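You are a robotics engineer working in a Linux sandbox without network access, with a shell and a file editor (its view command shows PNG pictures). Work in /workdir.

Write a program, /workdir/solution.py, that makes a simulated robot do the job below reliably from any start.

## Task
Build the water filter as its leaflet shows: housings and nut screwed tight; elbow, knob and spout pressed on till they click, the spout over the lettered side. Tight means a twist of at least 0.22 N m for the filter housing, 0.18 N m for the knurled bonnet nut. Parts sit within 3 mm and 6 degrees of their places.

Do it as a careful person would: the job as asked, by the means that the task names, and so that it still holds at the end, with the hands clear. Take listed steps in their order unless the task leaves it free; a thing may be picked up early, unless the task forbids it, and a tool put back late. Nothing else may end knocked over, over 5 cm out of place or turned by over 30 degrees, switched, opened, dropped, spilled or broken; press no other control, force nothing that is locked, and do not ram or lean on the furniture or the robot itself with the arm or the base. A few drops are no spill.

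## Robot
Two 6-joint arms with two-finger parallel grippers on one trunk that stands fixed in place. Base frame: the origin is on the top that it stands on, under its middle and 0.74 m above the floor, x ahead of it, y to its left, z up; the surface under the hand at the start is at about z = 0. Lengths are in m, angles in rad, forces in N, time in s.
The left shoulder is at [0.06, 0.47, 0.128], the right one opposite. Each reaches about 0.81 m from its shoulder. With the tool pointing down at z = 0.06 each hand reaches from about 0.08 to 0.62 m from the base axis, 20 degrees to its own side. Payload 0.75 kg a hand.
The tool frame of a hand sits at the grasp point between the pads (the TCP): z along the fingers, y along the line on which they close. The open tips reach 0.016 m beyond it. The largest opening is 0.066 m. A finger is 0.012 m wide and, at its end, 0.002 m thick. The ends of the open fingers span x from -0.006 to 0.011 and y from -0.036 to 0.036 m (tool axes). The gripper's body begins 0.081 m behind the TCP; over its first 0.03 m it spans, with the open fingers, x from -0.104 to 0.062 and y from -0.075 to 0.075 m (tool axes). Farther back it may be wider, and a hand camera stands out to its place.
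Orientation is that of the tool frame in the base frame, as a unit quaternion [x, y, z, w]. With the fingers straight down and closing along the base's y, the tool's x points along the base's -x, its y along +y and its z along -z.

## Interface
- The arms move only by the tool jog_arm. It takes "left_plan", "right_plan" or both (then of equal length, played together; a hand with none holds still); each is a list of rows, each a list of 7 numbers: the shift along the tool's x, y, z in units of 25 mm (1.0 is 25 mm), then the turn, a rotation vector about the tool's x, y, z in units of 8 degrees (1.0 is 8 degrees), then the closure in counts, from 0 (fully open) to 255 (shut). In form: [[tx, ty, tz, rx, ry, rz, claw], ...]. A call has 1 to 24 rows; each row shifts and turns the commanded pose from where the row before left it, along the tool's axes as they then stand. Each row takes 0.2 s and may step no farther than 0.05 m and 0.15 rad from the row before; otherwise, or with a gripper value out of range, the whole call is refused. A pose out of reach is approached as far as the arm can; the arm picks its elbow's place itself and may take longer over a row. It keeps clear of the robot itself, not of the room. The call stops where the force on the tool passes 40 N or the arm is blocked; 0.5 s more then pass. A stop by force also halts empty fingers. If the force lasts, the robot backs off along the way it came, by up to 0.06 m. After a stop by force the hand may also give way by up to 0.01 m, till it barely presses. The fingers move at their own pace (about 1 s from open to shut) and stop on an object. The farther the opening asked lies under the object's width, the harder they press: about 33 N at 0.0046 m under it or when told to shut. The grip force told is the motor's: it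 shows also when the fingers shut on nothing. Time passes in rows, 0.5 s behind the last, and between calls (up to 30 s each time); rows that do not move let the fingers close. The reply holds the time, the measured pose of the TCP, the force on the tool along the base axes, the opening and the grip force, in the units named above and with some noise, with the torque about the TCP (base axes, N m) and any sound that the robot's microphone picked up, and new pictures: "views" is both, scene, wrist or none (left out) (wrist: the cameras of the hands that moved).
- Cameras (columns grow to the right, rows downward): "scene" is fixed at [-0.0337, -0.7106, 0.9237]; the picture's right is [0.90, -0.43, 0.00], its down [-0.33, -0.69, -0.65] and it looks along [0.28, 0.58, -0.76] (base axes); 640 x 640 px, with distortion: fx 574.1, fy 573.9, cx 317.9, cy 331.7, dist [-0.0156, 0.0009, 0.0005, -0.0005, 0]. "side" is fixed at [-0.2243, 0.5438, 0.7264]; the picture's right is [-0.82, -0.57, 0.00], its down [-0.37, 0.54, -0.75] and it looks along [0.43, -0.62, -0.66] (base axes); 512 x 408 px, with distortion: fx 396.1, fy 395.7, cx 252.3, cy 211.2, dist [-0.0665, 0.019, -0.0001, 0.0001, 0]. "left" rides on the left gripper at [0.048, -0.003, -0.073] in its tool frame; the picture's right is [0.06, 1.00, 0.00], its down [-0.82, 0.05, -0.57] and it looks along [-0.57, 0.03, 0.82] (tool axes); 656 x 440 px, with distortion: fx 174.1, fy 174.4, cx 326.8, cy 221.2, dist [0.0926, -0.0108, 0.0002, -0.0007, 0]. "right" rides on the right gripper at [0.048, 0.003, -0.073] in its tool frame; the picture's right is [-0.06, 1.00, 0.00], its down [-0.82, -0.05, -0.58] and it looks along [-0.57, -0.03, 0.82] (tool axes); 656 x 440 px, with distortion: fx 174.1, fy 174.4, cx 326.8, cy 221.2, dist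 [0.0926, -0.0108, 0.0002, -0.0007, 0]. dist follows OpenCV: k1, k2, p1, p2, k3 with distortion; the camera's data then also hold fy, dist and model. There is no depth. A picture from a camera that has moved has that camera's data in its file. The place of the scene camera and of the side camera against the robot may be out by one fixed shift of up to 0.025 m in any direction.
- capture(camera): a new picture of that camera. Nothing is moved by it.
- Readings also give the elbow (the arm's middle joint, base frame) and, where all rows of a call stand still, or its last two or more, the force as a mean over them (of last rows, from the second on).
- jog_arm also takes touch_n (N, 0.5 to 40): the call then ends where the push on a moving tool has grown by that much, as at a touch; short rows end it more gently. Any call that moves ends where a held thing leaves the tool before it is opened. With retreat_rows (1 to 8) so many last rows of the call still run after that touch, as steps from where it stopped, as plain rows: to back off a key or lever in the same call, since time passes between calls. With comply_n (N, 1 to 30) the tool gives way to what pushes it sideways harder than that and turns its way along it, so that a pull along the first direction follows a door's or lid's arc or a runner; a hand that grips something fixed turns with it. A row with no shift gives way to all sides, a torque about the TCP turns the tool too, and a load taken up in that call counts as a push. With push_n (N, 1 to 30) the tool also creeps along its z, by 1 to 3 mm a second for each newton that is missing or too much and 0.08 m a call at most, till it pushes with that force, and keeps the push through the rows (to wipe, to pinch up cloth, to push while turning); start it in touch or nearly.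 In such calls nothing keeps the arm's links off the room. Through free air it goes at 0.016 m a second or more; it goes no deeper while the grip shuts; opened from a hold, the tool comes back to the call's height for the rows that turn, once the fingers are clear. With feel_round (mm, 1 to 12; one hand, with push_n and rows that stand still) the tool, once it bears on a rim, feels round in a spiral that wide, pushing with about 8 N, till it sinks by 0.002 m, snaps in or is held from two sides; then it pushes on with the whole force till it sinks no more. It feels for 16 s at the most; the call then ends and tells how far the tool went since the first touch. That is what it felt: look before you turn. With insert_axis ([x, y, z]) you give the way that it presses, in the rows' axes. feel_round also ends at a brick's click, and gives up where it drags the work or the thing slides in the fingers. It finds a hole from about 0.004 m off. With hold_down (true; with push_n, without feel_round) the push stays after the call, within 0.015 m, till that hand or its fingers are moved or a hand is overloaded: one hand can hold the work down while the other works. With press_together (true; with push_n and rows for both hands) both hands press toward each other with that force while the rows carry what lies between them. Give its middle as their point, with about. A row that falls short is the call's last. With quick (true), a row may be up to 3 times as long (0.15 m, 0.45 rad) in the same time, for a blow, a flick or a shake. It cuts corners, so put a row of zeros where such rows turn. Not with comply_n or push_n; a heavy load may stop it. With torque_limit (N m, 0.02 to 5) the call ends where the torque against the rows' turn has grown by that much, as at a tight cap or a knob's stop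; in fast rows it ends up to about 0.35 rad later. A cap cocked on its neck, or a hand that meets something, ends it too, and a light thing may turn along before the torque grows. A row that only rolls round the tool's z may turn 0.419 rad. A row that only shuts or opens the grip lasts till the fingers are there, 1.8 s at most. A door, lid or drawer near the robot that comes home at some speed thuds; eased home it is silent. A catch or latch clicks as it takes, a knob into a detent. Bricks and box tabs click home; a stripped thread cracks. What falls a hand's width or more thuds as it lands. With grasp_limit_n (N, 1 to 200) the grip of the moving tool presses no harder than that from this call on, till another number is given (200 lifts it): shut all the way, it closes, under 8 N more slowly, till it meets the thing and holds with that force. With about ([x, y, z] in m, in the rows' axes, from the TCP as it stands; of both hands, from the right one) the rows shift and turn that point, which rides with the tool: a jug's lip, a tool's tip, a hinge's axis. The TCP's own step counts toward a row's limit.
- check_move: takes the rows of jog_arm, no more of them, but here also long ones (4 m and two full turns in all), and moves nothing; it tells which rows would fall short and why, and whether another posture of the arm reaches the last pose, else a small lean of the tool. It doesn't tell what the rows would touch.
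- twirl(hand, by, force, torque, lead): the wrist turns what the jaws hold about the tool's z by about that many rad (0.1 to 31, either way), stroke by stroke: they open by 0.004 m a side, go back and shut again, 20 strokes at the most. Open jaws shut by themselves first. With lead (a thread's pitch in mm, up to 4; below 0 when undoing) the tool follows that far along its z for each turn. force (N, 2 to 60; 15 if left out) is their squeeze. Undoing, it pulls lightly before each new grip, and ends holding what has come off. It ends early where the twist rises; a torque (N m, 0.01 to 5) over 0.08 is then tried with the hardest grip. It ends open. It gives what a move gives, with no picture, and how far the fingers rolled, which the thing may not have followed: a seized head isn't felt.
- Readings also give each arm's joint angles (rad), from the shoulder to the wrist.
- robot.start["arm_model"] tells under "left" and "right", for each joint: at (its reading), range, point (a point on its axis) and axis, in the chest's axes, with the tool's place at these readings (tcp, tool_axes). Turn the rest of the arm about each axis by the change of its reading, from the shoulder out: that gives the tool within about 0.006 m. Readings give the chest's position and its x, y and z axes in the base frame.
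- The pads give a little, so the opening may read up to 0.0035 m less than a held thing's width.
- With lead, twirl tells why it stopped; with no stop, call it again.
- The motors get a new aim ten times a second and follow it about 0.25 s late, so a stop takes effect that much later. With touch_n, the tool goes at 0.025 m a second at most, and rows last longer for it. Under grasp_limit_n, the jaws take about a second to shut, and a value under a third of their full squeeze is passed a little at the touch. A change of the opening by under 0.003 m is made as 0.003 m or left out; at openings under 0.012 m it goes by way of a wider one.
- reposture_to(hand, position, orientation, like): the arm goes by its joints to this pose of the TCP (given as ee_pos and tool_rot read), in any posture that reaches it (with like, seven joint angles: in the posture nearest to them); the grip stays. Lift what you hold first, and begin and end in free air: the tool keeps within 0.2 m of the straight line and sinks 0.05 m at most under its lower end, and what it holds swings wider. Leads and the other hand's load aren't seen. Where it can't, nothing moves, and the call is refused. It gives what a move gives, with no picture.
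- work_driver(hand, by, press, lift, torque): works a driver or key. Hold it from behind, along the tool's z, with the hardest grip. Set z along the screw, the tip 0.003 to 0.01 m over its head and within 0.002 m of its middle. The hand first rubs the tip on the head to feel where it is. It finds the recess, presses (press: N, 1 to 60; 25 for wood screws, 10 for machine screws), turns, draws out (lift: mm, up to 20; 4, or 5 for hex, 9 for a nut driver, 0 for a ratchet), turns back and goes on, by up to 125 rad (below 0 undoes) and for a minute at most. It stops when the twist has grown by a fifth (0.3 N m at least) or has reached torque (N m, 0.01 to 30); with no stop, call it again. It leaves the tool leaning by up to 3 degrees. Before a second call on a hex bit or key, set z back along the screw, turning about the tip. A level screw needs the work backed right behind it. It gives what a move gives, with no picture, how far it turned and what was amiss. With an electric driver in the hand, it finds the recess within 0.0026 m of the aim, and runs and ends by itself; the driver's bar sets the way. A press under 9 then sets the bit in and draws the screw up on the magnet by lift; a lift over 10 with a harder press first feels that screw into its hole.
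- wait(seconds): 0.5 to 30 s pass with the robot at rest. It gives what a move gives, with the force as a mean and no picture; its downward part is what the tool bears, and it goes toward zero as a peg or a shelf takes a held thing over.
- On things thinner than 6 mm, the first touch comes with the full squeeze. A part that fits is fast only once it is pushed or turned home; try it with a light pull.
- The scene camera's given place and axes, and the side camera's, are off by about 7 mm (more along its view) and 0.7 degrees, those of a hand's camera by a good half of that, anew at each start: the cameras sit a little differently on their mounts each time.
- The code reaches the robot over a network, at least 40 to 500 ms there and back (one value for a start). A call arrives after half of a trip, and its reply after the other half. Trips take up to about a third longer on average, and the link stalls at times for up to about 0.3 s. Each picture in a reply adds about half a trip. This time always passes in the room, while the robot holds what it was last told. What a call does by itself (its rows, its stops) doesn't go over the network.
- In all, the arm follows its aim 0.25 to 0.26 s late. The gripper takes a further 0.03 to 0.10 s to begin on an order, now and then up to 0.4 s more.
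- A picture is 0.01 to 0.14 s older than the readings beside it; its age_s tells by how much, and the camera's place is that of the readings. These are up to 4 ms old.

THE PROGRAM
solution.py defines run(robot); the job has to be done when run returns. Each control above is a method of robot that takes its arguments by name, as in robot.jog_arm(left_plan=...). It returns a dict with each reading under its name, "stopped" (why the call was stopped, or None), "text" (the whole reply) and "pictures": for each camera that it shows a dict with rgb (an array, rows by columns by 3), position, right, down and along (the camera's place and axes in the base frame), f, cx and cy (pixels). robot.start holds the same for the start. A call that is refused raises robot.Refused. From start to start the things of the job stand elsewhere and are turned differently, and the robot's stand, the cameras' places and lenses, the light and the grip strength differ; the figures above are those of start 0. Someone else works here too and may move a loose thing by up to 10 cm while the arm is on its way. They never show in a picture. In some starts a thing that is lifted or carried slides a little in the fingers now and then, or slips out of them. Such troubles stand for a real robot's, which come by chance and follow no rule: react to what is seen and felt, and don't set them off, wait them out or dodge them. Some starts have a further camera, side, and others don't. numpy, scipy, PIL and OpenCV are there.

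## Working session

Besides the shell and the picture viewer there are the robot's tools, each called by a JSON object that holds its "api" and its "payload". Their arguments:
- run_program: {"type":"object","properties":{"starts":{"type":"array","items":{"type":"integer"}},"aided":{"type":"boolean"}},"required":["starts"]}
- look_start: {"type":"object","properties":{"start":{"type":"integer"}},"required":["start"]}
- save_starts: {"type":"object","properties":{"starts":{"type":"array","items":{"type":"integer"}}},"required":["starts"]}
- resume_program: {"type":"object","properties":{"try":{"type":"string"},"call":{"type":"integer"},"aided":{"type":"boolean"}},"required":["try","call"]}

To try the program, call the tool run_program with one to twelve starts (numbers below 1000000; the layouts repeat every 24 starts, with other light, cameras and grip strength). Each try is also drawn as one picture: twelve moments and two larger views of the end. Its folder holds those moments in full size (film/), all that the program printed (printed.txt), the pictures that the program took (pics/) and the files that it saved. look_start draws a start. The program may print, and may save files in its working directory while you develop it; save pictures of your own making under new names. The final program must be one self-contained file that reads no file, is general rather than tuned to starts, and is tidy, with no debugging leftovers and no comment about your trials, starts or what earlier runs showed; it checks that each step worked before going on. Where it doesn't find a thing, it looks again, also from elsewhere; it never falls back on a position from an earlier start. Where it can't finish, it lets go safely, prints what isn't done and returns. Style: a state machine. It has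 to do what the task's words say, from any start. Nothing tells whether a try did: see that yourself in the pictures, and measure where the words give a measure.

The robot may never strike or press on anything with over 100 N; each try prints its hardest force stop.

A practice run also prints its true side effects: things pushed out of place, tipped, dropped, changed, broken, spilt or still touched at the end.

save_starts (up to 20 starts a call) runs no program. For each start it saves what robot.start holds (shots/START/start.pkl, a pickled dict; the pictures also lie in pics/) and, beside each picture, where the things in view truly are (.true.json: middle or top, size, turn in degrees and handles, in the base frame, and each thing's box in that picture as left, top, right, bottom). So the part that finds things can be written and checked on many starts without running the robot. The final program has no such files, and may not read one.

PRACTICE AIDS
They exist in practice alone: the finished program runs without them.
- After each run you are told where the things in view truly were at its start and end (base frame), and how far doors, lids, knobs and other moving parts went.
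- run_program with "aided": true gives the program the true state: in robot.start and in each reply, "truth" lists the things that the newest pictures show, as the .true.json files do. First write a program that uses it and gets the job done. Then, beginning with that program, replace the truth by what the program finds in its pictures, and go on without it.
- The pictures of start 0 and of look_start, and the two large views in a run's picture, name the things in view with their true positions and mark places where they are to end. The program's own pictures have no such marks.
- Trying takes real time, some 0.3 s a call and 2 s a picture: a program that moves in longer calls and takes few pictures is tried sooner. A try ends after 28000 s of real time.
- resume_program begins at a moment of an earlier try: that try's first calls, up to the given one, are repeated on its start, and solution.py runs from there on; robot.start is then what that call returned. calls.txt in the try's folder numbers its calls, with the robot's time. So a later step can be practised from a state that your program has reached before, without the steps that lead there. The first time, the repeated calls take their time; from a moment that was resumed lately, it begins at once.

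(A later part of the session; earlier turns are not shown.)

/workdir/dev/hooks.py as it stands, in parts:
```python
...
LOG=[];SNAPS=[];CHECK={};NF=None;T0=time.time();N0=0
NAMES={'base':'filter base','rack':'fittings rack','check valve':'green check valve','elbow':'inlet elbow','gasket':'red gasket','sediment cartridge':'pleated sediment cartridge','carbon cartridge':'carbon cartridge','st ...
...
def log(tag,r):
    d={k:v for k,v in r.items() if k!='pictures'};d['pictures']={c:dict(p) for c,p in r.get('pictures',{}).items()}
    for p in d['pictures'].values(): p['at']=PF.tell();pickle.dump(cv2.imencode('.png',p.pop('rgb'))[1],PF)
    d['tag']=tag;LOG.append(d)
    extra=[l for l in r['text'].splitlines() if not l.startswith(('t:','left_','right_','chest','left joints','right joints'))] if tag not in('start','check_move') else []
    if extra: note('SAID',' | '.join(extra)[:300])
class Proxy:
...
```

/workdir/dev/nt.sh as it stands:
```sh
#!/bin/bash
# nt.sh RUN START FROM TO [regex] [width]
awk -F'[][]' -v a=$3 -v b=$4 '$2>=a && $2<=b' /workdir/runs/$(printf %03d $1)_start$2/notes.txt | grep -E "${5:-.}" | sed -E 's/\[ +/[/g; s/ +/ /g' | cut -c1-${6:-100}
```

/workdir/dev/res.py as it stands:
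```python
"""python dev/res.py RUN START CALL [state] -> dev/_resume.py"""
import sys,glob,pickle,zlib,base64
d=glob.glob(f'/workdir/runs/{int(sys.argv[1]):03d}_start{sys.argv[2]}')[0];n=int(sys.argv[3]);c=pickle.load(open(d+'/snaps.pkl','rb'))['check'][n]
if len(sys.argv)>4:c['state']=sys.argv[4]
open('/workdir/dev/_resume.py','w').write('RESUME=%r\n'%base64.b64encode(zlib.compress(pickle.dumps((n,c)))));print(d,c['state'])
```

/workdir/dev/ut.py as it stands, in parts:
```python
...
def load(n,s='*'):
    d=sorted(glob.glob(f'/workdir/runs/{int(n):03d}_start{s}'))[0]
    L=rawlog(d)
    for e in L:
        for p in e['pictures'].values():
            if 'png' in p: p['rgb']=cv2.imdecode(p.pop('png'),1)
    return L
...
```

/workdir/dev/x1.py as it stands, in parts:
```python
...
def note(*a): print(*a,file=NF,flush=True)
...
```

View /workdir/runs/037_start108/film.png

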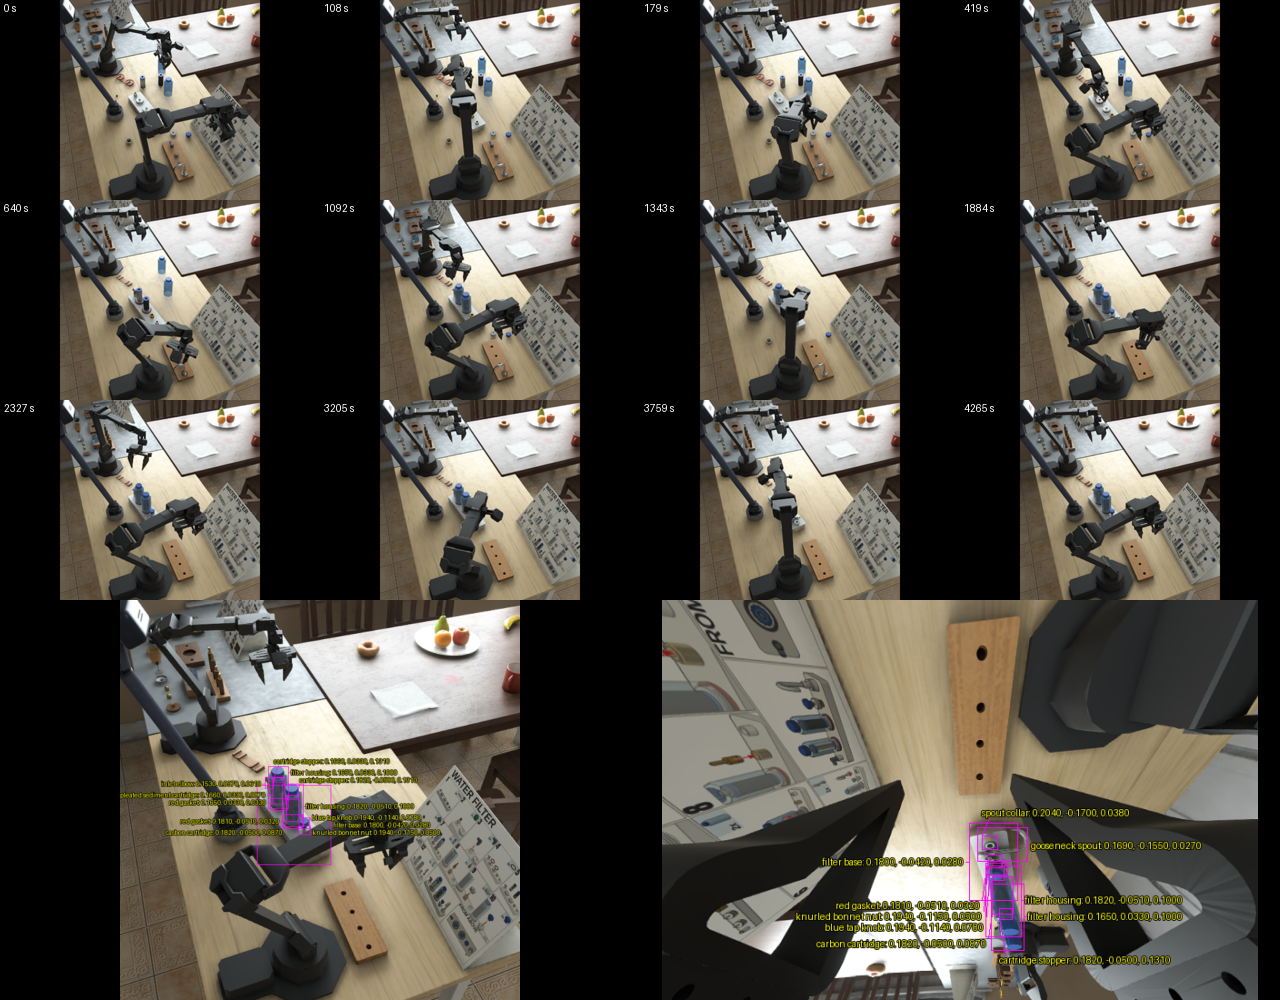

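```bash
cd /workdir && dev/nt.sh 37 108 932 982 . 170 | grep -v "base moved \[-\?0" | grep -v CHECK; dev/nt.sh 37 108 982 1230 "STUDY|lead|INSPECT|rests|polished|PLAN|TROUBLE|part moved" 150 | head -70
```

```text
[932] SAID stops so far: 1, the hardest at 40 N
[932] rests [(np.float64(0.17), 98), (np.float64(0.45), 0), (np.float64(0.16), 98), (np.float64(0.15), 60)]
[932] polished 0.48 6
[932] polished 0.47 6
[932] polished 0.16 113
[932] polished 0.25 93
[932] STUDY spout 0.48 (array([208., -503., 71.]), 6)
[932] == choose_grip spout t 1530.4 real 3327 cpu 438 MB 294
[934] PLAN spout right 0.2 leeway 16.0 tips 41 lean -20 yaws -171 -160 rest False
[934] == approach spout t None real 3351 cpu 438 MB 294
[935] travel 42 margin 19 ends [58. 44.]
[936] SAID stops so far: 1, the hardest at 40 N
[937] SAID stops so far: 1, the hardest at 40 N
[937] part moved [0.4 -0.7 0.1 0.3 1.8 0.1] [0.572]
[938] SAID stops so far: 1, the hardest at 40 N
[939] SAID stops so far: 1, the hardest at 40 N
[939] creep [1.6 0.3 -9. ]
[940] SAID stops so far: 1, the hardest at 40 N
[940] creep [1.6 0.2 -2.8]
[941] SAID stops so far: 1, the hardest at 40 N
[941] creep [1.6 0.3 0.2]
[942] SAID stops so far: 1, the hardest at 40 N
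[942] creep [0.6 1. 0.8]
[943] SAID stops so far: 1, the hardest at 40 N
[943] part moved [0.6 0.2 -0.1 -8.2 -7.7 46.6] [0.544]
[943] creep [0.9 0.5 0.9]
[943] == grasp spout t 1579.8 real 3369 cpu 439 MB 294
[944] SAID stops so far: 1, the hardest at 40 N
[944] gap 0.01
[944] pinch [1.8 -0.2 12.6] gap 0.01
[945] SAID stops so far: 1, the hardest at 40 N
[945] == bring spout t 1583.3 real 3374 cpu 439 MB 294
[947] travel 57 margin -2 ends [14. 20.]
[948] SAID stops so far: 1, the hardest at 40 N
[949] SAID stops so far: 1, the hardest at 40 N
[950] SAID stops so far: 1, the hardest at 40 N
[950] hold [0.8 0. 4.5 -0.3 11.8 -0.3] [-0.03 -0. ] gap 0.01
[951] SAID stops so far: 1, the hardest at 40 N
[952] SAID stops so far: 1, the hardest at 40 N
[952] hold [0.5 -0.1 0.4 0.3 3.3 0.8] [-0.09 -0.11] gap 0.0102
[952] == insert spout t 1601.1 real 3414 cpu 441 MB 294
[952] creep [3.3 -3. -11.3]
[953] SAID stops so far: 1, the hardest at 40 N
[953] creep [1. -0.2 0.1]
[953] sink [-0.4 -0.9 47.9] 0.1 [0.7 2.2 7.7] [-0.19 0.27 0.02]
[954] SAID stops so far: 1, the hardest at 40 N
[954] sink [-0.7 -2.3 46.7] 0.1 [0.2 1.8 17.9] [-0.28 0.27 0.04]
[955] SAID stops so far: 1, the hardest at 40 N
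[955] sink [-1.3 -2.8 45.2] 0.1 [-0.1 1.2 17.8] [-0.34 0.31 0. ]
[956] SAID stops so far: 1, the hardest at 40 N
[956] sink [-1.5 -2.8 44.9] 0.1 [-0.5 0.4 18.6] [-0.34 0.32 0.02]
[957] SAID stops so far: 1, the hardest at 40 N
[957] peck [0.1 -1. 48. ] [-1.5 -4.3 43.5] [1.6 1.8 16.2]
[957] sink [-1.5 -4.3 43.5] 0.1 [1.6 1.8 16.2] [-0.41 0.16 0.03]
[958] SAID stops so far: 1, the hardest at 40 N
[958] sink [-1.7 -6.9 42.2] 0.1 [2.7 1.1 15.6] [-0.43 0.14 0.08]
[959] SAID stops so far: 1, the hardest at 40 N
[959] hold [0.1 0.1 9.2 -0.9 12.2 -0. ] [-0.11 -0.1 ] gap 0.0101
[960] SAID stops so far: 1, the hardest at 40 N
[960] sink [-2.4 -5.7 42.3] 0.1 [-0.5 1.5 11.5] [-0.34 0.34 -0.02]
[961] SAID stops so far: 1, the hardest at 40 N
[961] sink [-3.2 -8.2 40.6] 0.1 [-2. -0.8 16.5] [-0.35 -0.01 0.01]
[962] SAID stops so far: 1, the hardest at 40 N
[962] sink [-4.5 -10.4 35.8] 0.1 [-0.6 0.9 10.7] [-0.34 0.07 0.07]
[962] end 35.6 [-0.6 0.9 10.7] [-0.34 0.07 0.07]
[962] == release spout t 1612.8 real 3466 cpu 441 MB 294
[963] SAID stops so far: 1, the hardest at 40 N
[964] SAID stops so far: 1, the hardest at 40 N
[965] SAID stops so far: 1, the hardest at 40 N
[965] == fasten spout t 1619.0 real 3477 cpu 442 MB 296
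[965] == sight spout t 1619.0 real 3477 cpu 442 MB 296
[967] travel 39 margin 14 ends [37. 58.]
[968] SAID stops so far: 1, the hardest at 40 N
[969] SAID stops so far: 1, the hardest at 40 N
[971] travel 18 margin 35 ends [58. 58.]
[972] SAID stops so far: 1, the hardest at 40 N
[974] travel 18 margin 35 ends [58. 58.]
[975] SAID stops so far: 1, the hardest at 40 N
[975] INSPECT spout 0.19 [0.8 -1. 1.1 2.8 -4.7 -119.8] at seat 0.13
[975] TROUBLE it is not seen in its seat
[975] == recover spout t 1641.1 real 3545 cpu 482 MB 303
[976] SAID stops so far: 1, the hardest at 40 N
[978] SAID stops so far: 1, the hardest at 40 N
[979] SAID stops so far: 1, the hardest at 40 N
[981] SAID stops so far: 1, the hardest at 40 N
[981] == choose spout t 1676.0 real 3572 cpu 482 MB 303
[981] == search spout t 1676.0 real 3572 cpu 482 MB 303
[994] lead 0.43 [97. 269. 20.] 60
[994] lead 0.26 [399. -268. 30.] 98
[994] lead 0.24 [189. -393. 52.] 98
[994] lead 0.22 [159. -68. 40.] 94
[994] lead 0.2 [547. -204. 20.] 60
[994] lead 0.17 [160. -88. 41.] 94
[994] lead 0.13 [279. -444. 72.] 0
[1005] rests [(np.float64(0.19), 94), (np.float64(0.21), 94), (np.float64(0.2), 94), (np.float64(0.19), 98)]
[1005] polished 0.15 27
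[1005] polished 0.2 93
[1005] polished 0.17 87
[1005] polished 0.2 94
[1019] rests [(np.float64(0.22), 60), (np.float64(0.38), 94), (np.float64(0.3), 94), (np.float64(0.25), 60)]
[1019] polished 0.17 83
[1019] polished 0.32 89
[1019] polished 0.38 85
[1019] polished 0.3 85
[1029] rests [(np.float64(0.25), 98), (np.float64(0.23), 98), (np.float64(0.23), 60), (np.float64(0.18), 94)]
[1029] polished 0.19 83
[1029] polished 0.24 122
[1029] polished 0.16 42
[1029] polished 0.2 88
[1039] rests [(np.float64(0.23), 94), (np.float64(0.22), 94), (np.float64(0.15), 98), (np.float64(0.14), 60)]
[1039] polished 0.18 6
[1039] polished 0.32 98
[1039] polished 0.12 81
[1039] polished 0.3 100
[1039] STUDY spout 0.38 (array([435., -271., 25.]), 85)
[1052] rests [(np.float64(0.15), 98), (np.float64(0.4), 98), (np.float64(0.38), 94), (np.float64(0.35), 94)]
[1052] polished 0.22 99
[1052] polished 0.33 122
[1052] polished 0.4 96
[1052] polished 0.19 87
[1052] STUDY spout 0.4 (array([457., -218., 30.]), 98)
[1054] PLAN spout right 37.4 leeway 16.0 tips 41 lean -60 yaws 177 11 rest False
[1060] part moved [1.9 -0.2 1.7 0.6 21. 3.1] [-0.014]
[1060] TROUBLE it is not where it was
[1078] lead 0.31 [440. -319. 20.] 60
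[1078] lead 0.31 [429. -269. 30.] 98
[1078] lead 0.24 [478. -246. 20.] 60
[1078] lead 0.23 [591. -337. 11.] 94
[1078] lead 0.21 [585. -324. 11.] 94
[1078] lead 0.13 [446. -439. 30.] 98
[1089] rests [(np.float64(0.2), 98), (0, False), (np.float64(0.0), 60), (np.float64(0.0), 98)]
[1089] polished 0.25 22
[1089] polished 0.29 45
[1100] rests [(np.float64(0.18), 60), (np.float64(0.12), 94), (np.float64(0.11), 94), (np.float64(0.09), 98)]
[1100] polished 0.06 99
[1100] polished 0.06 56
[1113] rests [(np.float64(0.16), 98), (np.float64(0.32), 94), (np.float64(0.26), 94), (np.float64(0.24), 60)]
[1113] polished 0.21 49
[1113] polished 0.21 80
[1113] polished 0.19 104
[1113] polished 0.25 85
[1127] rests [(np.float64(0.18), 98), (np.float64(0.27), 98), (np.float64(0.24), 60), (np.float64(0.22), 94)]
[1127] polished 0.19 147
[1127] polished 0.21 111
[1127] polished 0.2 77
[1127] polished 0.2 126
[1127] STUDY spout 0.34 False
[1137] INSPECT spout 0.19 [0.9 -1.2 0.6 2.7 -7.8 -116.1] at seat 0.13
[1195] lead 0.4 [576. 230. 11.] 94
[1195] lead 0.29 [68. 337. 10.] 94
[1195] lead 0.26 [134. 280. 10.] 94
[1206] rests [(np.float64(0.2), 98), (np.float64(0.21), 94), (np.float64(0.2), 98), (np.float64(0.17), 94)]
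[1206] polished 0.16 111
[1206] polished 0.19 96
[1206] polished 0.21 108
[1206] polished 0.19 87
[1216] rests [(np.float64(0.18), 94), (np.float64(0.22), 98), (np.float64(0.21), 94), (np.float64(0.19), 94)]
```

```bash
cd /workdir && cat src/b_shapes.py | sed -n 95,271p
```

```text
        with np.errstate(all="ignore"):
            a, b = (-self.half - points) / (eye - points), (self.half - points) / (eye - points)
        return np.maximum(np.minimum(a, b).max(1), 0) < np.minimum(np.maximum(a, b).min(1), 1)

    def distance(self, points):
        return outside(abs(points) - self.half)


class Wires:
    """Edges that hide nothing, by points on them and the tangents there."""

    def __init__(self, points, tangents):
        self.colour, self.place, self.hull = None, pose(), points
        self.skin = np.array(np.broadcast_arrays(points, tangents, Z))

    def outline(self, eye):
        return self.skin

    def hides(self, points, eye):
        return np.zeros(len(points), bool)


def outside(excess):
    """The signed distance from a box, given how far points lie beyond its sides."""
    return norm(np.maximum(excess, 0)) + np.minimum(excess.max(1), 0)


def wire(start, end):
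    count = int(norm(end - start) / 3.5)
    return Wires(np.linspace(start, end, count + 2)[1:-1] * MM, (end - start) / count * MM)


def rod(radius, bottom, top, colour=None, **placing):
    return Lathe([(0, bottom), (radius, bottom), (radius, top), (0, top)], colour, **placing)


def face(radius, bore, height, colour=None):
    return Lathe([(radius, height), (bore, height)], colour)


class Shape:
    """Solids joined into one thing. Its z is its axis, its origin the middle of its foot."""

    def __init__(self, *solids, peg=0):
        self.solids = solids
        self.peg = peg * MM    # how deep it stands in a hole of the rack
        self.hull = np.vstack([carry(s.place, np.vstack([s.hull, s.skin[0]])) for s in solids])
        self.middle = (self.hull.min(0) + self.hull.max(0)) / 2
        self.radius = norm(self.hull - self.middle).max()
        self.round = all(isinstance(s, Lathe) for s in solids) and norm(self.middle[:2]) < MM
        self.colours = {s.colour for s in solids if s.colour}

    def falls(self):
        """The places, other than upright, in which it can rest on a flat top, its middle over the origin."""
        planes = ConvexHull(self.hull - self.middle).equations
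        feet = -planes[:, :3] * planes[:, 3:]
        ups, places = [Z], []
        for plane in planes[(feet @ planes[:, :3].T + planes[:, 3]).max(1) < 1e-6]:
            up = np.array([-norm(plane[:2]), 0, -plane[2]]) if self.round else -plane[:3]
            if all(norm(up - other) > 0.3 for other in ups):
                ups.append(up)
                places.append(pose(-Z * plane[3], swing(up, Z)) @ pose(-self.middle))
        return places

    def hides(self, points, eye):
        hidden = np.zeros(len(points), bool)
        for solid in self.solids:
            back = inverse(solid.place)
            hidden |= solid.hides(carry(back, points), carry(back, eye))
        return hidden

    def distance(self, points):
        return np.min([s.distance(carry(inverse(s.place), points)) for s in self.solids], axis=0)

    def gather(self, solids, lines, eye):
        """Joins lines of the solids; gives points, tangents and which of them the eye sees."""
        points = np.vstack([carry(s.place, line[0]) for s, line in zip(solids, lines)])
        tangents, normals = np.hstack([line[1:] @ s.place[:3, :3].T for s, line in zip(solids, lines)])
        return points, tangents, ~self.hides(points + normals * 0.3 * MM, eye)

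    def outline(self, eye):
        lines = [s.outline(carry(inverse(s.place), eye)) for s in self.solids]
        points, tangents, seen = self.gather(self.solids, lines, eye)
        return points[seen], tangents[seen]

    def patches(self, eye):
        """Points of known colour that the eye sees, with their colours' names."""
        points, _, seen = self.gather(self.solids, [s.skin for s in self.solids], eye)
        colours = np.concatenate([[s.colour or ""] * s.skin.shape[1] for s in self.solids])
        seen &= colours != ""
        return points[seen], colours[seen]


def socket(x, radius, bore, top, colour=None):
    return Lathe([(radius, 30), (radius, top), (bore, top)], colour, at=(x, 0, 0))


def boss(x):
    return Lathe([(23, 30), (23, 44), (5.1, 44), (5.1, 56), (0, 56)], at=(x, 0, 0))


def cartridge(colour):
    cap = [(6.8, 0), (17, 0), (17, 6), (6.8, 6)]
    return Shape(Lathe(cap, "blue"), Lathe([(16.5, 6), (16.5, 30), (16.5, 55), (16.5, 79)], colour, rims=False),
                 Lathe(cap, "blue", at=(0, 0, 79)))


def gooseneck():
    """The spout's tube: up from the sleeve, then over toward -y and down again."""
    angles = np.linspace(0, np.pi, 8)
    bends = np.vstack([(0, 0, 39), np.c_[0 * angles, 26 * np.cos(angles) - 26, 97 + 26.5 * np.sin(angles)],
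                       (0, -52, 87)])
    for start, step in zip(bends, np.diff(bends, axis=0)):
        yield Lathe([(5, 0), (5, norm(step))], at=start, rims=False,
                    axes=turn(X * np.arctan2(-step[1], step[2])))


INLET, SEDIMENT, CARBON, TAP, OUTLET = -134, -76, 9, 74, 130    # MM along the base
FINGER_EDGES = np.array([[(7.6, 34.66, 17.0), (15.9, 52.78, -24.3)], [(5.6, 32.82, 16.8), (-5.2, 33.13, 13.0)],
                         [(-2.15, 33.08, 14.5), (-22.4, 38.75, -40.65)]])
OPEN_FINGERS = Shape(*[wire(*ends * [1, side, 1]) for ends in FINGER_EDGES for side in (-1, 1)])
SHAPES = {
    "robot": Shape(rod(55, 0, 120), rod(45, 120, 200, at=(-10, 0, 0)), rod(45, 200, 800, at=(-10, 0, 0)),
                   *[rod(radius, 0, top, at=(60, y, 0)) for y in (-470, 470) for radius, top in ((108, 15), (70, 160))]),
    "leaflet": Shape(Slab(300, 425, 2, -3, 0, "pale", at=(63, 0, 136), axes=turn(Y * -65 * DEG))),
    "base": Shape(Slab(310, 90, 10.5, 3, 30, "pale"), boss(SEDIMENT), boss(CARBON), socket(INLET, 11, 6.55, 54),
                  socket(TAP, 11.5, 7.9, 52, "brass"), socket(OUTLET, 10.5, 6.7, 46)),
    "rack": Shape(Slab(230, 84, 4, 0, 22, "brown")),
    "check valve": Shape(Lathe([(0, 0), (5.6, 0), (5.6, 8.5), (3.4, 12), (0, 12)], "green")),
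    "elbow": Shape(rod(5.8, 0, 11, "grey"), Lathe([(0, 11), (8.6, 11), (8.6, 33.5), (7.2, 35), (0, 35)], "grey"),
                   rod(7, 0, 21, "grey", at=(0, 0, 26), axes=turn(Y * -90 * DEG)),
                   rod(5.2, 21, 24, "blue", at=(0, 0, 26), axes=turn(Y * -90 * DEG)), peg=11),
    "gasket": Shape(Lathe([(24.5, 0), (29, 0), (29, 5), (24.5, 5), (24.5, 0)], "red")),
    "sediment cartridge": cartridge("pale"),
    "carbon cartridge": cartridge("black"),
    "stopper": Shape(rod(5.5, 0, 9, "grey"), rod(12.6, 9, 11.1, "grey", rims=False), face(12.6, 0, 11.1),
                     Lathe([(6.2, 11.1), (6.1, 22), (0, 22)], "grey"), peg=9),
    "housing": Shape(Lathe([(27.5, 0), (28.9, 112.2), (0, 116)], "glass", rims=False), Lathe([(0, 0), (27.5, 0)]),
                     Lathe([(18.7, 115.2), (17.2, 130), (0, 130)], "blue")),
    "valve core": Shape(rod(7.5, 0, 23.1, "brass", rims=False), face(7.5, 3.1, 23.1, "brass"),
                        rod(3.1, 23.1, 46, "brass", rims=False)),
    "bonnet nut": Shape(Lathe([(12.5, 0), (16.5, 0), (16.5, 13), (3.9, 13), (0, 13)]),
                        Lathe([(12, 13), (4, 13)], "steel", rims=False)),
    "knob": Shape(Lathe([(3.4, 0), (9, 0), (9, 11.8), (14, 11.8), (14, 20), (12, 23), (0, 23)], "blue")),
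    "collar": Shape(Lathe([(12.5, 0), (18, 0), (15, 16), (11.3, 16), (12.5, 0)]),
                    Lathe([(15, 16), (11.3, 16)], "steel", rims=False)),
    "spout": Shape(rod(5.5, 0, 14), rod(15.5, 14, 19), rod(8.5, 19, 39), *gooseneck(), peg=14),
}


class Thing:
    """Something on the table; its place is None while it is not known."""

    def __init__(self, kind, place=None):
        self.kind, self.shape, self.place = kind, SHAPES[kind], place

    def middle(self):
        return carry(self.place, self.shape.middle)

    def distance(self, points):
        return self.shape.distance(carry(inverse(self.place), points))

    def hides(self, points, eye):
        hidden = np.zeros(len(points), bool)
        near = norm(np.cross(unit(points - eye), self.middle() - eye)) < self.shape.radius
        if near.any():
            back = inverse(self.place)
            hidden[near] = self.shape.hides(carry(back, points[near]), carry(back, eye))
        return hidden


def finger_corners(gap, side):
    """Corners round one finger and its slide, in the tool's axes."""
    corners = [(x, gap / 2 / MM + y, z) for xs, ys, z in
               (((-5, 7), (0, 2), 16), ((-27, 23), (6, 35), -56), ((-18, 21), (8, 38), -81))
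               for x in xs for y in ys]
    return np.array(corners) * [1, side, 1] * MM
```

```bash
cd /workdir && cat dev/_h.py; cat build.py; cat dev/lib.py; cat dev/sn.py; for r in 036 037; do for d in runs/${r}_start*; do awk '/ == /{k=$4" "$5} /\] hold/{ n=split($0,a,/\[/); print k, a[4] }' $d/notes.txt; done; done | sed -E 's/\] gap.*//; s/ t / /; s/ +/ /g' > /tmp/holds.txt; python - <<'E'
import collections,numpy as np
D=collections.defaultdict(list)
for l in open('/tmp/holds.txt'):
    p=l.split(); 
    try: D[' '.join(p[:-2]).replace(' t','')].append((float(p[-2]),float(p[-1])))
    except: pass
for k,v in sorted(D.items()):
    v=np.array(v); m=v.max(1); print(k.ljust(22),len(v),'min',np.sort(m)[:5],'med',np.median(m))
E
```

```text
def halt(job,name): return name=='choose' and (job.mishaps>3 or job.todo and job.todo[0][0].kind=='gasket')
"""python build.py [final | dev [extra.py]]: joins src/*.py into solution.py; lines ending in #D are for development only."""
import sys,glob,re
def text(dev):
    t='\n\n'.join(open(f).read().strip('\n')+'\n' for f in sorted(glob.glob('/workdir/src/?_*.py')))
    if not dev: t=''.join(l for l in t.splitlines(True) if not l.rstrip().endswith('#D'))
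    return t
if __name__=='__main__':
    dev=sys.argv[1]!='final';t=text(dev)
    if dev: t+='\n\n'+open('/workdir/dev/hooks.py').read()+''.join('\n'+open(f).read() for f in sys.argv[2:])
    open('/workdir/solution.py','w').write(t);compile(t,'solution.py','exec');print(len(t.splitlines()),'lines')
import sys,glob,types,time
from ut import *
for _f in sorted(glob.glob('/workdir/src/?_*.py')): exec(compile(open(_f).read(),_f,'exec'))
def note(*a): print(*a)
def mkarms(e): r=types.SimpleNamespace(start=e);return {n:Arm(r,n) for n in('left','right')}
def mkview(e,arm): arm.read(e);return View(e['pictures'][arm.name],arm)
def overlay(v,things,s=2,crop=None,others=(),mask=True,gamma=1):
    im=(255*(v.rgb/255.)**gamma).astype(np.uint8)
    if mask: im[cv2.morphologyEx(v.free,cv2.MORPH_GRADIENT,np.ones((2,2)))>0]=(255,255,0)
    im=cv2.resize(im,None,fx=s,fy=s,interpolation=cv2.INTER_CUBIC);c=None
    for k,t in enumerate(things):
        px=trace(v,t.shape,t.place,[o for o in others if o is not t])[1]
        if c is None and len(px): c=(px.min(0)+px.max(0))/2
        for u in px[(abs(px)<2000).all(1)]: cv2.circle(im,tuple(np.round((u+.5)*s*16-8).astype(int)),16,[(255,0,0),(0,255,0),(255,0,255),(0,255,255)][k%4],-1,cv2.LINE_AA,4)
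    if crop: im=cv2.getRectSubPix(im,(crop,crop),tuple(map(float,np.clip(c,0,[655,439])*s)))
    return im
def snaps(r,s,rx):
    import re
    d=glob.glob(f'/workdir/runs/{int(r):03d}_start{s}')[0];L=rawlog(d);A=mkarms(L[0])
    if int(r)<22:
        for a,b in zip(A.values(),survey(int(s))[0]):a.balance=b.balance
    for n in pickle.load(open(d+'/snaps.pkl','rb'))['snaps']:
        T=[Thing(*t) for t in n['things']];p=T[n['part']];name=p.kind+' '+n['tag']+' #%d'%n['i']
        if not re.search(rx,name):continue
        a=copy.copy(A[n['arm']]);a.errors=n['errors'];a.balance=n.get('balance',a.balance);e=L[n['i']]
        for q in e['pictures'].values(): q['rgb']=cv2.imdecode(q['png'],1)
        v=mkview(e,a);v.name=name;v.entry=e;yield v,p,[t for t in T if t.place is not None]
def closeups(rx):
    import re
    for d in pickle.load(open('/tmp/closeups.pkl','rb')):
        if not re.search(rx,d['name']): continue
        v=View.__new__(View);vars(v).update(d['view']);a=Arm.__new__(Arm);vars(a).update(d['view']['arm']);v.arm=a
        v.free=v.beside_fingers();v.run=d['run']
        yield v,Thing(d['kind'],d['place'])
def crop(v,t,s,n):
    c=v.pixels(carry(inverse(v.camera()),t.middle()));return cv2.resize(cv2.getRectSubPix(v.rgb,(n,n),tuple(map(float,c.round()+.5))),None,fx=s,fy=s,interpolation=cv2.INTER_CUBIC)
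NAMES={'base':'filter base','rack':'fittings rack','check valve':'green check valve','elbow':'inlet elbow','gasket':'red gasket','sediment cartridge':'pleated sediment cartridge','carbon cartridge':'carbon cartridge','stopper':'cartridge stopper','housing':'filter housing','valve core':'brass valve core','bonnet nut':'knurled bonnet nut','knob':'blue tap knob','collar':'spout collar','spout':'gooseneck spout'}
def survey(s,cal=True):
    import json,os
    S,P=pickle.load(open(f'/tmp/sv/{s}.pkl','rb'));A=mkarms(S);V=[];base=None
    if cal:
        base,E=pickle.load(open(f'/tmp/sv/{s}.cal','rb'))
        for a,e in zip(A.values(),E):a.errors=e
    for n,q,p in P: A[n].joints=q;A[n].gap=.066;p['rgb']=cv2.imdecode(p['png'],1);V.append(View(p,A[n]))
    if cal:
        for a in A.values(): balance_colours(a,[v for v in V if v.arm is a],base)
    T=[]
    for f in glob.glob(f'/workdir/shots/{s%24}/pics/*.true.json'):
        for t in json.load(open(f))['things']:
            if all(o['centre']!=t['centre'] for o in T):T.append(t)
    return list(A.values()),V,base,T
def starts(): return sorted(int(f[8:-4]) for f in glob.glob('/tmp/sv/*.pkl'))
"""python sn.py RUN START 'regex of kind+tag' [scale crop cols]"""
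from lib import *
import re
d=glob.glob(f'/workdir/runs/{int(sys.argv[1]):03d}_start{sys.argv[2]}')[0];L=load(sys.argv[1],sys.argv[2]);A=mkarms(L[0]);ims=[]
s,crop,cols=(list(map(int,sys.argv[4:]))+[2,256,6][len(sys.argv)-4:])
for n in pickle.load(open(d+'/snaps.pkl','rb'))['snaps']:
    T=[Thing(*t) for t in n['things']];p=T[n['part']];name=p.kind+' '+n['tag']
    if not re.search(sys.argv[3],name+' #%d'%n['i']):continue
    a=A[n['arm']];a.errors=n['errors'];v=mkview(L[n['i']],a)
    ims.append(lab(overlay(v,[t for t in(p,T[2]) if t.place is not None],s,crop,[t for t in T if t.place is not None],mask=False,gamma=.8),name[-18:]+' %d'%n['i']))
sheet(ims,min(cols,len(ims)))
bonnet nut             42 min [0.21 0.27 0.28 0.29 0.29] med 0.455
carbon cartridge       48 min [0.72 0.72 0.73 0.73 0.74] med 0.77
check valve            48 min [0.26 0.32 0.32 0.32 0.33] med 0.39
collar                 42 min [0.34 0.36 0.39 0.4  0.4 ] med 0.48
elbow                  49 min [0.22 0.26 0.28 0.33 0.35] med 0.4
gasket                 128 min [0.66 0.69 0.69 0.69 0.69] med 0.84
housing                92 min [0.55 0.56 0.57 0.58 0.58] med 0.63
knob                   42 min [0.4  0.44 0.44 0.45 0.46] med 0.52
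sediment cartridge     48 min [0.63 0.64 0.65 0.66 0.66] med 0.7
spout                  42 min [-0.1  -0.09 -0.    0.41  0.42] med 0.59
stopper                99 min [0.32 0.32 0.33 0.34 0.35] med 0.5
valve core             46 min [0.26 0.29 0.3  0.31 0.32] med 0.425
```

```bash
cd /workdir && export OMP_NUM_THREADS=1 OPENBLAS_NUM_THREADS=1 && cat > dev/_w.py <<'E'
WATCH=('base','sediment cartridge','carbon cartridge','stopper')
def halt(job,name): return name=='search'
_ga=Proxy.__getattr__
def _ga2(s,n):
    f=_ga(s,n)
    if n!='jog_arm': return f
    def g(**k):
        r=f(**k)
        if len(LOG)>6:
            c=s.robot.capture(camera='scene')
            for t in c.get('truth') or []:
                if t['name'] in [NAMES[w] for w in WATCH]: note('   W',t['name'][-12:],t['centre'],t['yaw'],t['tilt'])
        return r
    return g
Proxy.__getattr__=_ga2
E
python dev/res.py 37 113 416 && python build.py dev dev/_resume.py dev/_w.py
```

```text
/workdir/runs/037_start113 press
2185 lines
```

{"api": "resume_program", "payload": {"try": "037_start113", "call": 416, "aided": true}}

```text
start 113: the program ran to its end; ended at 1819 s after 746 calls; force stops 0; side effects: none; picture: runs/038_start113/film.png
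truly, at the start (base frame, m): filter base middle [0.185, -0.038, 0.028], turned -98.0 degrees; green check valve middle [0.194, 0.149, 0.006], turned -110.0 degrees; red gasket middle [0.001, 0.189, 0.014], turned -61.0 degrees; pleated sediment cartridge middle [0.175, 0.208, 0.043], turned -82.0 degrees; cartridge stopper middle [0.227, -0.35, 0.024], turned -90.0 degrees; red gasket middle [0.045, 0.109, 0.014], turned -61.0 degrees; carbon cartridge middle [0.24, 0.266, 0.043], turned -88.0 degrees; cartridge stopper middle [0.227, -0.4, 0.024], turned -90.0 degrees; brass valve core middle [0.039, -0.211, 0.023], turned -116.0 degrees; spout collar middle [0.147, -0.256, 0.008], turned -106.0 degrees; inlet elbow middle [0.227, -0.282, 0.029], turned -90.0 degrees; filter housing middle [0.327, 0.177, 0.065], turned -106.0 degrees; filter housing middle [0.458, 0.235, 0.065], turned -70.0 degrees; knurled bonnet nut middle [0.335, -0.212, 0.007], turned -62.0 degrees; blue tap knob middle [0.323, -0.343, 0.012], turned -65.0 degrees; gooseneck spout middle [0.205, -0.454, 0.072], turned -92.0 degrees
truly, at the end (base frame, m): filter base middle [0.185, -0.042, 0.028], turned -99.0 degrees; green check valve middle [0.204, 0.091, 0.036], turned 170.0 degrees; red gasket middle [0.183, -0.051, 0.033], turned -10.0 degrees; pleated sediment cartridge middle [0.196, 0.033, 0.087], turned -16.0 degrees; cartridge stopper middle [0.184, -0.05, 0.131], turned -129.0 degrees; red gasket middle [0.197, 0.034, 0.032], turned 169.0 degrees; carbon cartridge middle [0.184, -0.05, 0.087], turned -81.0 degrees; cartridge stopper middle [0.196, 0.033, 0.131], turned 36.0 degrees; brass valve core middle [0.174, -0.115, 0.053], turned -129.0 degrees; spout collar middle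 [0.092, -0.251, 0.008], turned -105.0 degrees; inlet elbow middle [0.206, 0.098, 0.061], turned -98.0 degrees; filter housing middle [0.196, 0.033, 0.1], turned -76.0 degrees; filter housing middle [0.183, -0.051, 0.1], turned -82.0 degrees; knurled bonnet nut middle [0.174, -0.115, 0.05], turned -60.0 degrees; blue tap knob middle [0.174, -0.115, 0.078], turned -34.0 degrees; gooseneck spout middle [0.204, -0.455, 0.072], turned -92.0 degrees
collar, approach: it is not where it was
```

```bash
cd /workdir; ls runs | tail -3; dev/nt.sh 38 113 416 440 . 150 | grep -v SAID | head -70
```

```text
037_start114
037_start115
038_start113
[416] == press stopper t 847.6 real 1007 cpu 1 MB 102
[416] PRESS right 0.8 0
[417] travel 11 margin 13 ends [36. 38.]
[418] base moved [-0.1 0.3 -0.1 -1.1 0. -0.2] [0.693]
[419] creep [-1.1 -0.3 -6.8]
[420] creep [-1. -0.1 -1.4]
[421] creep [-0.5 0. 0.2]
[421] sink [-0. 0.5 143.8] 0.1 [1.6 3.1 5.2] [-0.31 0. 0.04]
[422] W filter base [0.185, -0.038, 0.028] -98.0 0
[422] W nt cartridge [0.197, 0.036, 0.087] -16.0 0
[422] W idge stopper [0.184, -0.046, 0.131] -129.0 0
[422] W on cartridge [0.184, -0.047, 0.087] -81.0 0
[422] W idge stopper [0.197, 0.036, 0.131] 36.0 0
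[422] sink [-0.6 0.8 141.9] 0.1 [1.9 8. 13. ] [-0.45 0.04 0.01]
[423] W filter base [0.185, -0.038, 0.028] -98.0 0
[423] W nt cartridge [0.197, 0.036, 0.087] -16.0 0
[423] W idge stopper [0.184, -0.046, 0.131] -129.0 0
[423] W on cartridge [0.184, -0.047, 0.087] -81.0 0
[423] W idge stopper [0.197, 0.036, 0.131] 36.0 0
[423] sink [-0.8 0.8 141.9] 0.1 [2.5 7.8 15.4] [-0.46 0.02 0.01]
[424] W filter base [0.185, -0.038, 0.028] -98.0 0
[424] W nt cartridge [0.197, 0.036, 0.087] -16.0 0
[424] W idge stopper [0.184, -0.046, 0.131] -129.0 0
[424] W on cartridge [0.184, -0.047, 0.087] -81.0 0
[424] W idge stopper [0.197, 0.036, 0.131] 36.0 0
[424] sink [-0.8 0.8 141.9] 4.1 [1.5 7.7 8.3] [-0.18 -0.04 -0.02]
[425] W filter base [0.185, -0.038, 0.028] -98.0 0
[425] W nt cartridge [0.197, 0.036, 0.087] -16.0 0
[425] W idge stopper [0.184, -0.046, 0.131] -129.0 0
[425] W on cartridge [0.184, -0.047, 0.087] -81.0 0
[425] W idge stopper [0.197, 0.036, 0.131] 36.0 0
[425] sink [-0.2 0.7 141.9] 8.1 [1.2 4.2 10. ] [0.04 0.06 -0.01]
[426] W filter base [0.185, -0.038, 0.028] -98.0 0
[426] W nt cartridge [0.197, 0.036, 0.087] -16.0 0
[426] W idge stopper [0.184, -0.047, 0.131] -129.0 0
[426] W on cartridge [0.184, -0.047, 0.087] -81.0 0
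[426] W idge stopper [0.197, 0.036, 0.131] 36.0 0
[426] sink [-0.3 0.6 142. ] 12.1 [2.3 9.6 17.5] [-0.46 0.01 -0.03]
[427] W filter base [0.185, -0.038, 0.028] -98.0 0
[427] W nt cartridge [0.197, 0.036, 0.087] -16.0 0
[427] W idge stopper [0.184, -0.047, 0.131] -129.0 0
[427] W on cartridge [0.184, -0.047, 0.087] -81.0 0
[427] W idge stopper [0.197, 0.036, 0.131] 36.0 0
[427] sink [0.1 0.6 142. ] 16.1 [3.3 9.6 20.4] [-0.43 0.16 -0.02]
[428] W filter base [0.185, -0.038, 0.028] -98.0 0
[428] W nt cartridge [0.197, 0.036, 0.087] -16.0 0
[428] W idge stopper [0.184, -0.046, 0.131] -129.0 0
[428] W on cartridge [0.184, -0.047, 0.087] -81.0 0
[428] W idge stopper [0.197, 0.036, 0.131] 36.0 0
[428] sink [-0.1 0.5 142. ] 20.1 [2.8 9.8 25. ] [-0.43 0.32 -0.01]
[429] W filter base [0.185, -0.038, 0.028] -98.0 0
[429] W nt cartridge [0.197, 0.036, 0.087] -16.0 0
[429] W idge stopper [0.184, -0.047, 0.131] -129.0 0
[429] W on cartridge [0.184, -0.047, 0.087] -81.0 0
[429] W idge stopper [0.197, 0.036, 0.131] 36.0 0
[429] sink [0.6 0.4 141.6] 24.1 [0.9 1.5 24.7] [0.11 0.13 -0.03]
[430] W filter base [0.185, -0.038, 0.028] -98.0 0
[430] W nt cartridge [0.197, 0.036, 0.087] -16.0 0
[430] W idge stopper [0.184, -0.047, 0.131] -129.0 0
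[430] W on cartridge [0.184, -0.047, 0.087] -81.0 0
[430] W idge stopper [0.197, 0.036, 0.131] 36.0 0
[430] sink [0.3 0.4 141.4] 28.1 [2.5 8.7 31.5] [-0.29 0.09 0.02]
[430] pressed 119.4 [2.5 8.7 31.5]
[431] W filter base [0.185, -0.038, 0.028] -98.0 0
[431] W nt cartridge [0.197, 0.036, 0.087] -16.0 0
[431] W idge stopper [0.184, -0.046, 0.131] -129.0 0
[431] W on cartridge [0.184, -0.047, 0.087] -81.0 0
[431] W idge stopper [0.197, 0.036, 0.131] 36.0 0
[431] == inspect stopper t 875.6 real 1102 cpu 2 MB 145
[432] W filter base [0.185, -0.038, 0.028] -98.0 0
```

```bash
cd /workdir && export OMP_NUM_THREADS=1 OPENBLAS_NUM_THREADS=1 && python - <<'E'
import pickle,numpy as np
np.set_printoptions(suppress=True,precision=3,linewidth=200)
L=pickle.load(open('runs/037_start113/log.pkl','rb'))
print(len(L))
for i,e in enumerate(L):
    if e.get('heard') or e.get('stopped'): print(i,e.get('t'),e.get('heard'),e.get('stopped'))
for i in range(419,436):
    e=L[i]
    if e['tag']=='check_move': continue
    a=e['args']; k=[x for x in a if x.endswith('plan')][0]; n=k.split('_')[0]
    print(i,e['t'],n,len(a[k]),np.array(e[n+'_ee_pos'])*1000,e[n+'_wrist_force'],e[n+'_finger_gap'],e[n+'_finger_force'],'sum',np.sum(a[k],0)[:6]*[25,25,25,8,8,8], a[k][-1][6])
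E
dev/nt.sh 37 113 432 520 "STUDY|lead|INSPECT|rests|polished|PLAN|TROUBLE|travel" 150 | head -50
```

```text
1337
159 371.4 snap None
419 856.2 right 3 [184.2 -38.9 166.4] [0.6, 1.5, 6.2] 0.0024 0.1 sum [ 1.52  -1.294 14.447  0.063  0.373  0.042] 243.4090909090909
420 857.3 right 1 [184.2 -40.1 160. ] [0.5, 2.9, 5.1] 0.0024 0.0 sum [0.822 0.865 5.543 0.008 0.294 0.102] 243.4090909090909
421 858.5 right 1 [184.1 -40.  157.7] [1.9, 6.3, 11.5] 0.0024 0.1 sum [ 0.094  0.167  4.429 -0.025 -0.042  0.002] 243.4090909090909
422 859.8 right 1 [184.1 -40.1 157.7] [2.6, 8.1, 15.9] 0.0024 0.0 sum [ 0.095 -0.01   2.301 -0.099 -0.186  0.004] 243.4090909090909
423 861.0 right 1 [184.1 -40.2 157.8] [3.0, 10.0, 8.9] 0.0024 0.1 sum [ 0.72  -1.1   -5.208  0.181 -0.516 -0.02 ] 243.4090909090909
424 862.2 right 1 [184.1 -40.3 157.7] [2.3, 7.4, 11.8] 0.0024 0.1 sum [ 1.12  -0.204  4.253  0.138  0.637 -0.01 ] 243.4090909090909
425 863.4 right 1 [183.6 -43.8 152.3] [0.1, 1.3, 5.1] 0.0024 0.0 sum [ 1.121 -0.201  4.442  0.138  0.637 -0.009] 243.4090909090909
426 865.1 right 4 [183.7 -43.5 178.7] [0.1, 1.2, -5.7] 0.0024 0.0 sum [ -0.954  -1.006 -43.411  -0.357  -2.197   0.209] 243.4090909090909
427 866.5 left 2 [271.  424.3 222.8] [7.2, -2.5, 2.8] 0.0655 0.0 sum [-0.536  1.278 -1.088 -0.392 -0.083  0.108] 0.0
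429 868.2 left 1 [269.8 425.  228.4] [2.1, -1.5, -6.5] 0.0655 0.1 sum [ 0.059 -1.116 -9.937  0.017 -0.169 -0.096] 0.0
430 869.5 right 2 [184.5 -43.4 178.9] [2.2, 7.4, 0.2] 0.0115 0.0 sum [0.481 0.004 7.33  0.322 1.166 0.045] 210.95454545454547
432 871.4 right 2 [184.6 -43.3 200.6] [-0.6, -3.6, -5.8] 0.0115 0.1 sum [ -2.093  -0.959 -27.622   0.093  -0.383  -0.119] 210.95454545454547
435 878.1 right 24 [170.5  -0.9 188.4] [-5.0, -24.0, -8.1] 0.0655 0.1 sum [  4.877  26.544  16.477  14.21   -2.67  145.736] 0.0
[434] travel 23 margin 14 ends [50. 37.]
[438] travel 25 margin 7 ends [38. 42.]
[442] travel 18 margin 8 ends [43. 37.]
[443] lead 0.2 [159. -156. 32.] 0
[443] lead 0.18 [82. -89. 11.] 122
[443] lead 0.17 [165. -93. 41.] 122
[443] lead 0.16 [91. 44. 11.] 180
[443] lead 0.16 [63. -27. 11.] 122
[443] lead 0.13 [205. 78. 41.] 122
[443] lead 0.12 [67. -62. 11.] 122
[445] travel 35 margin 3 ends [58. 39.]
[449] travel 15 margin 6 ends [39. 40.]
[452] travel 18 margin -2 ends [40. 33.]
[453] rests [(np.float64(0.14), 52), (0, False), (0, False), (0, False)]
[453] polished 0.34 12
[453] polished 0.09 47
[456] travel 7 margin 9 ends [33. 33.]
[457] rests [(np.float64(0.23), 90), (np.float64(0.21), 90), (np.float64(0.18), 180), (np.float64(0.18), 122)]
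[457] polished 0.17 110
[457] polished 0.2 96
[457] polished 0.19 157
[457] polished 0.22 95
[461] travel 36 margin 4 ends [34. 27.]
[465] travel 12 margin -2 ends [26. 24.]
[469] travel 13 margin -1 ends [23. 25.]
[470] rests [(np.float64(0.11), 52), (0, False), (0, False), (0, False)]
[470] polished 0.06 111
[473] travel 33 margin 2 ends [24. 25.]
[477] travel 18 margin 8 ends [26. 58.]
[480] travel 18 margin 35 ends [58. 58.]
[481] rests [(np.float64(0.09), 122), (np.float64(0.03), 90), (0, False), (0, False)]
[481] polished 0.08 44
[481] STUDY stopper 0.28 False
[483] travel 35 margin 2 ends [58. 25.]
[487] travel 18 margin 8 ends [26. 58.]
[490] travel 18 margin 35 ends [58. 58.]
[491] INSPECT stopper 0.06 [-0.7 -0.4 8.1 -0.4 -0.2 -0.1] at seat 0.03
[492] travel 17 margin 35 ends [51. 58.]
[495] travel 17 margin 25 ends [58. 48.]
[498] travel 6 margin 26 ends [50. 49.]
[501] travel 5 margin 21 ends [52. 49.]
[504] travel 5 margin 27 ends [50. 50.]
[507] travel 14 margin 25 ends [48. 50.]
[510] travel 7 margin 19 ends [48. 49.]
[513] travel 14 margin 16 ends [48. 50.]
[516] travel 10 margin 14 ends [50. 37.]
[519] travel 10 margin 17 ends [36. 42.]
```

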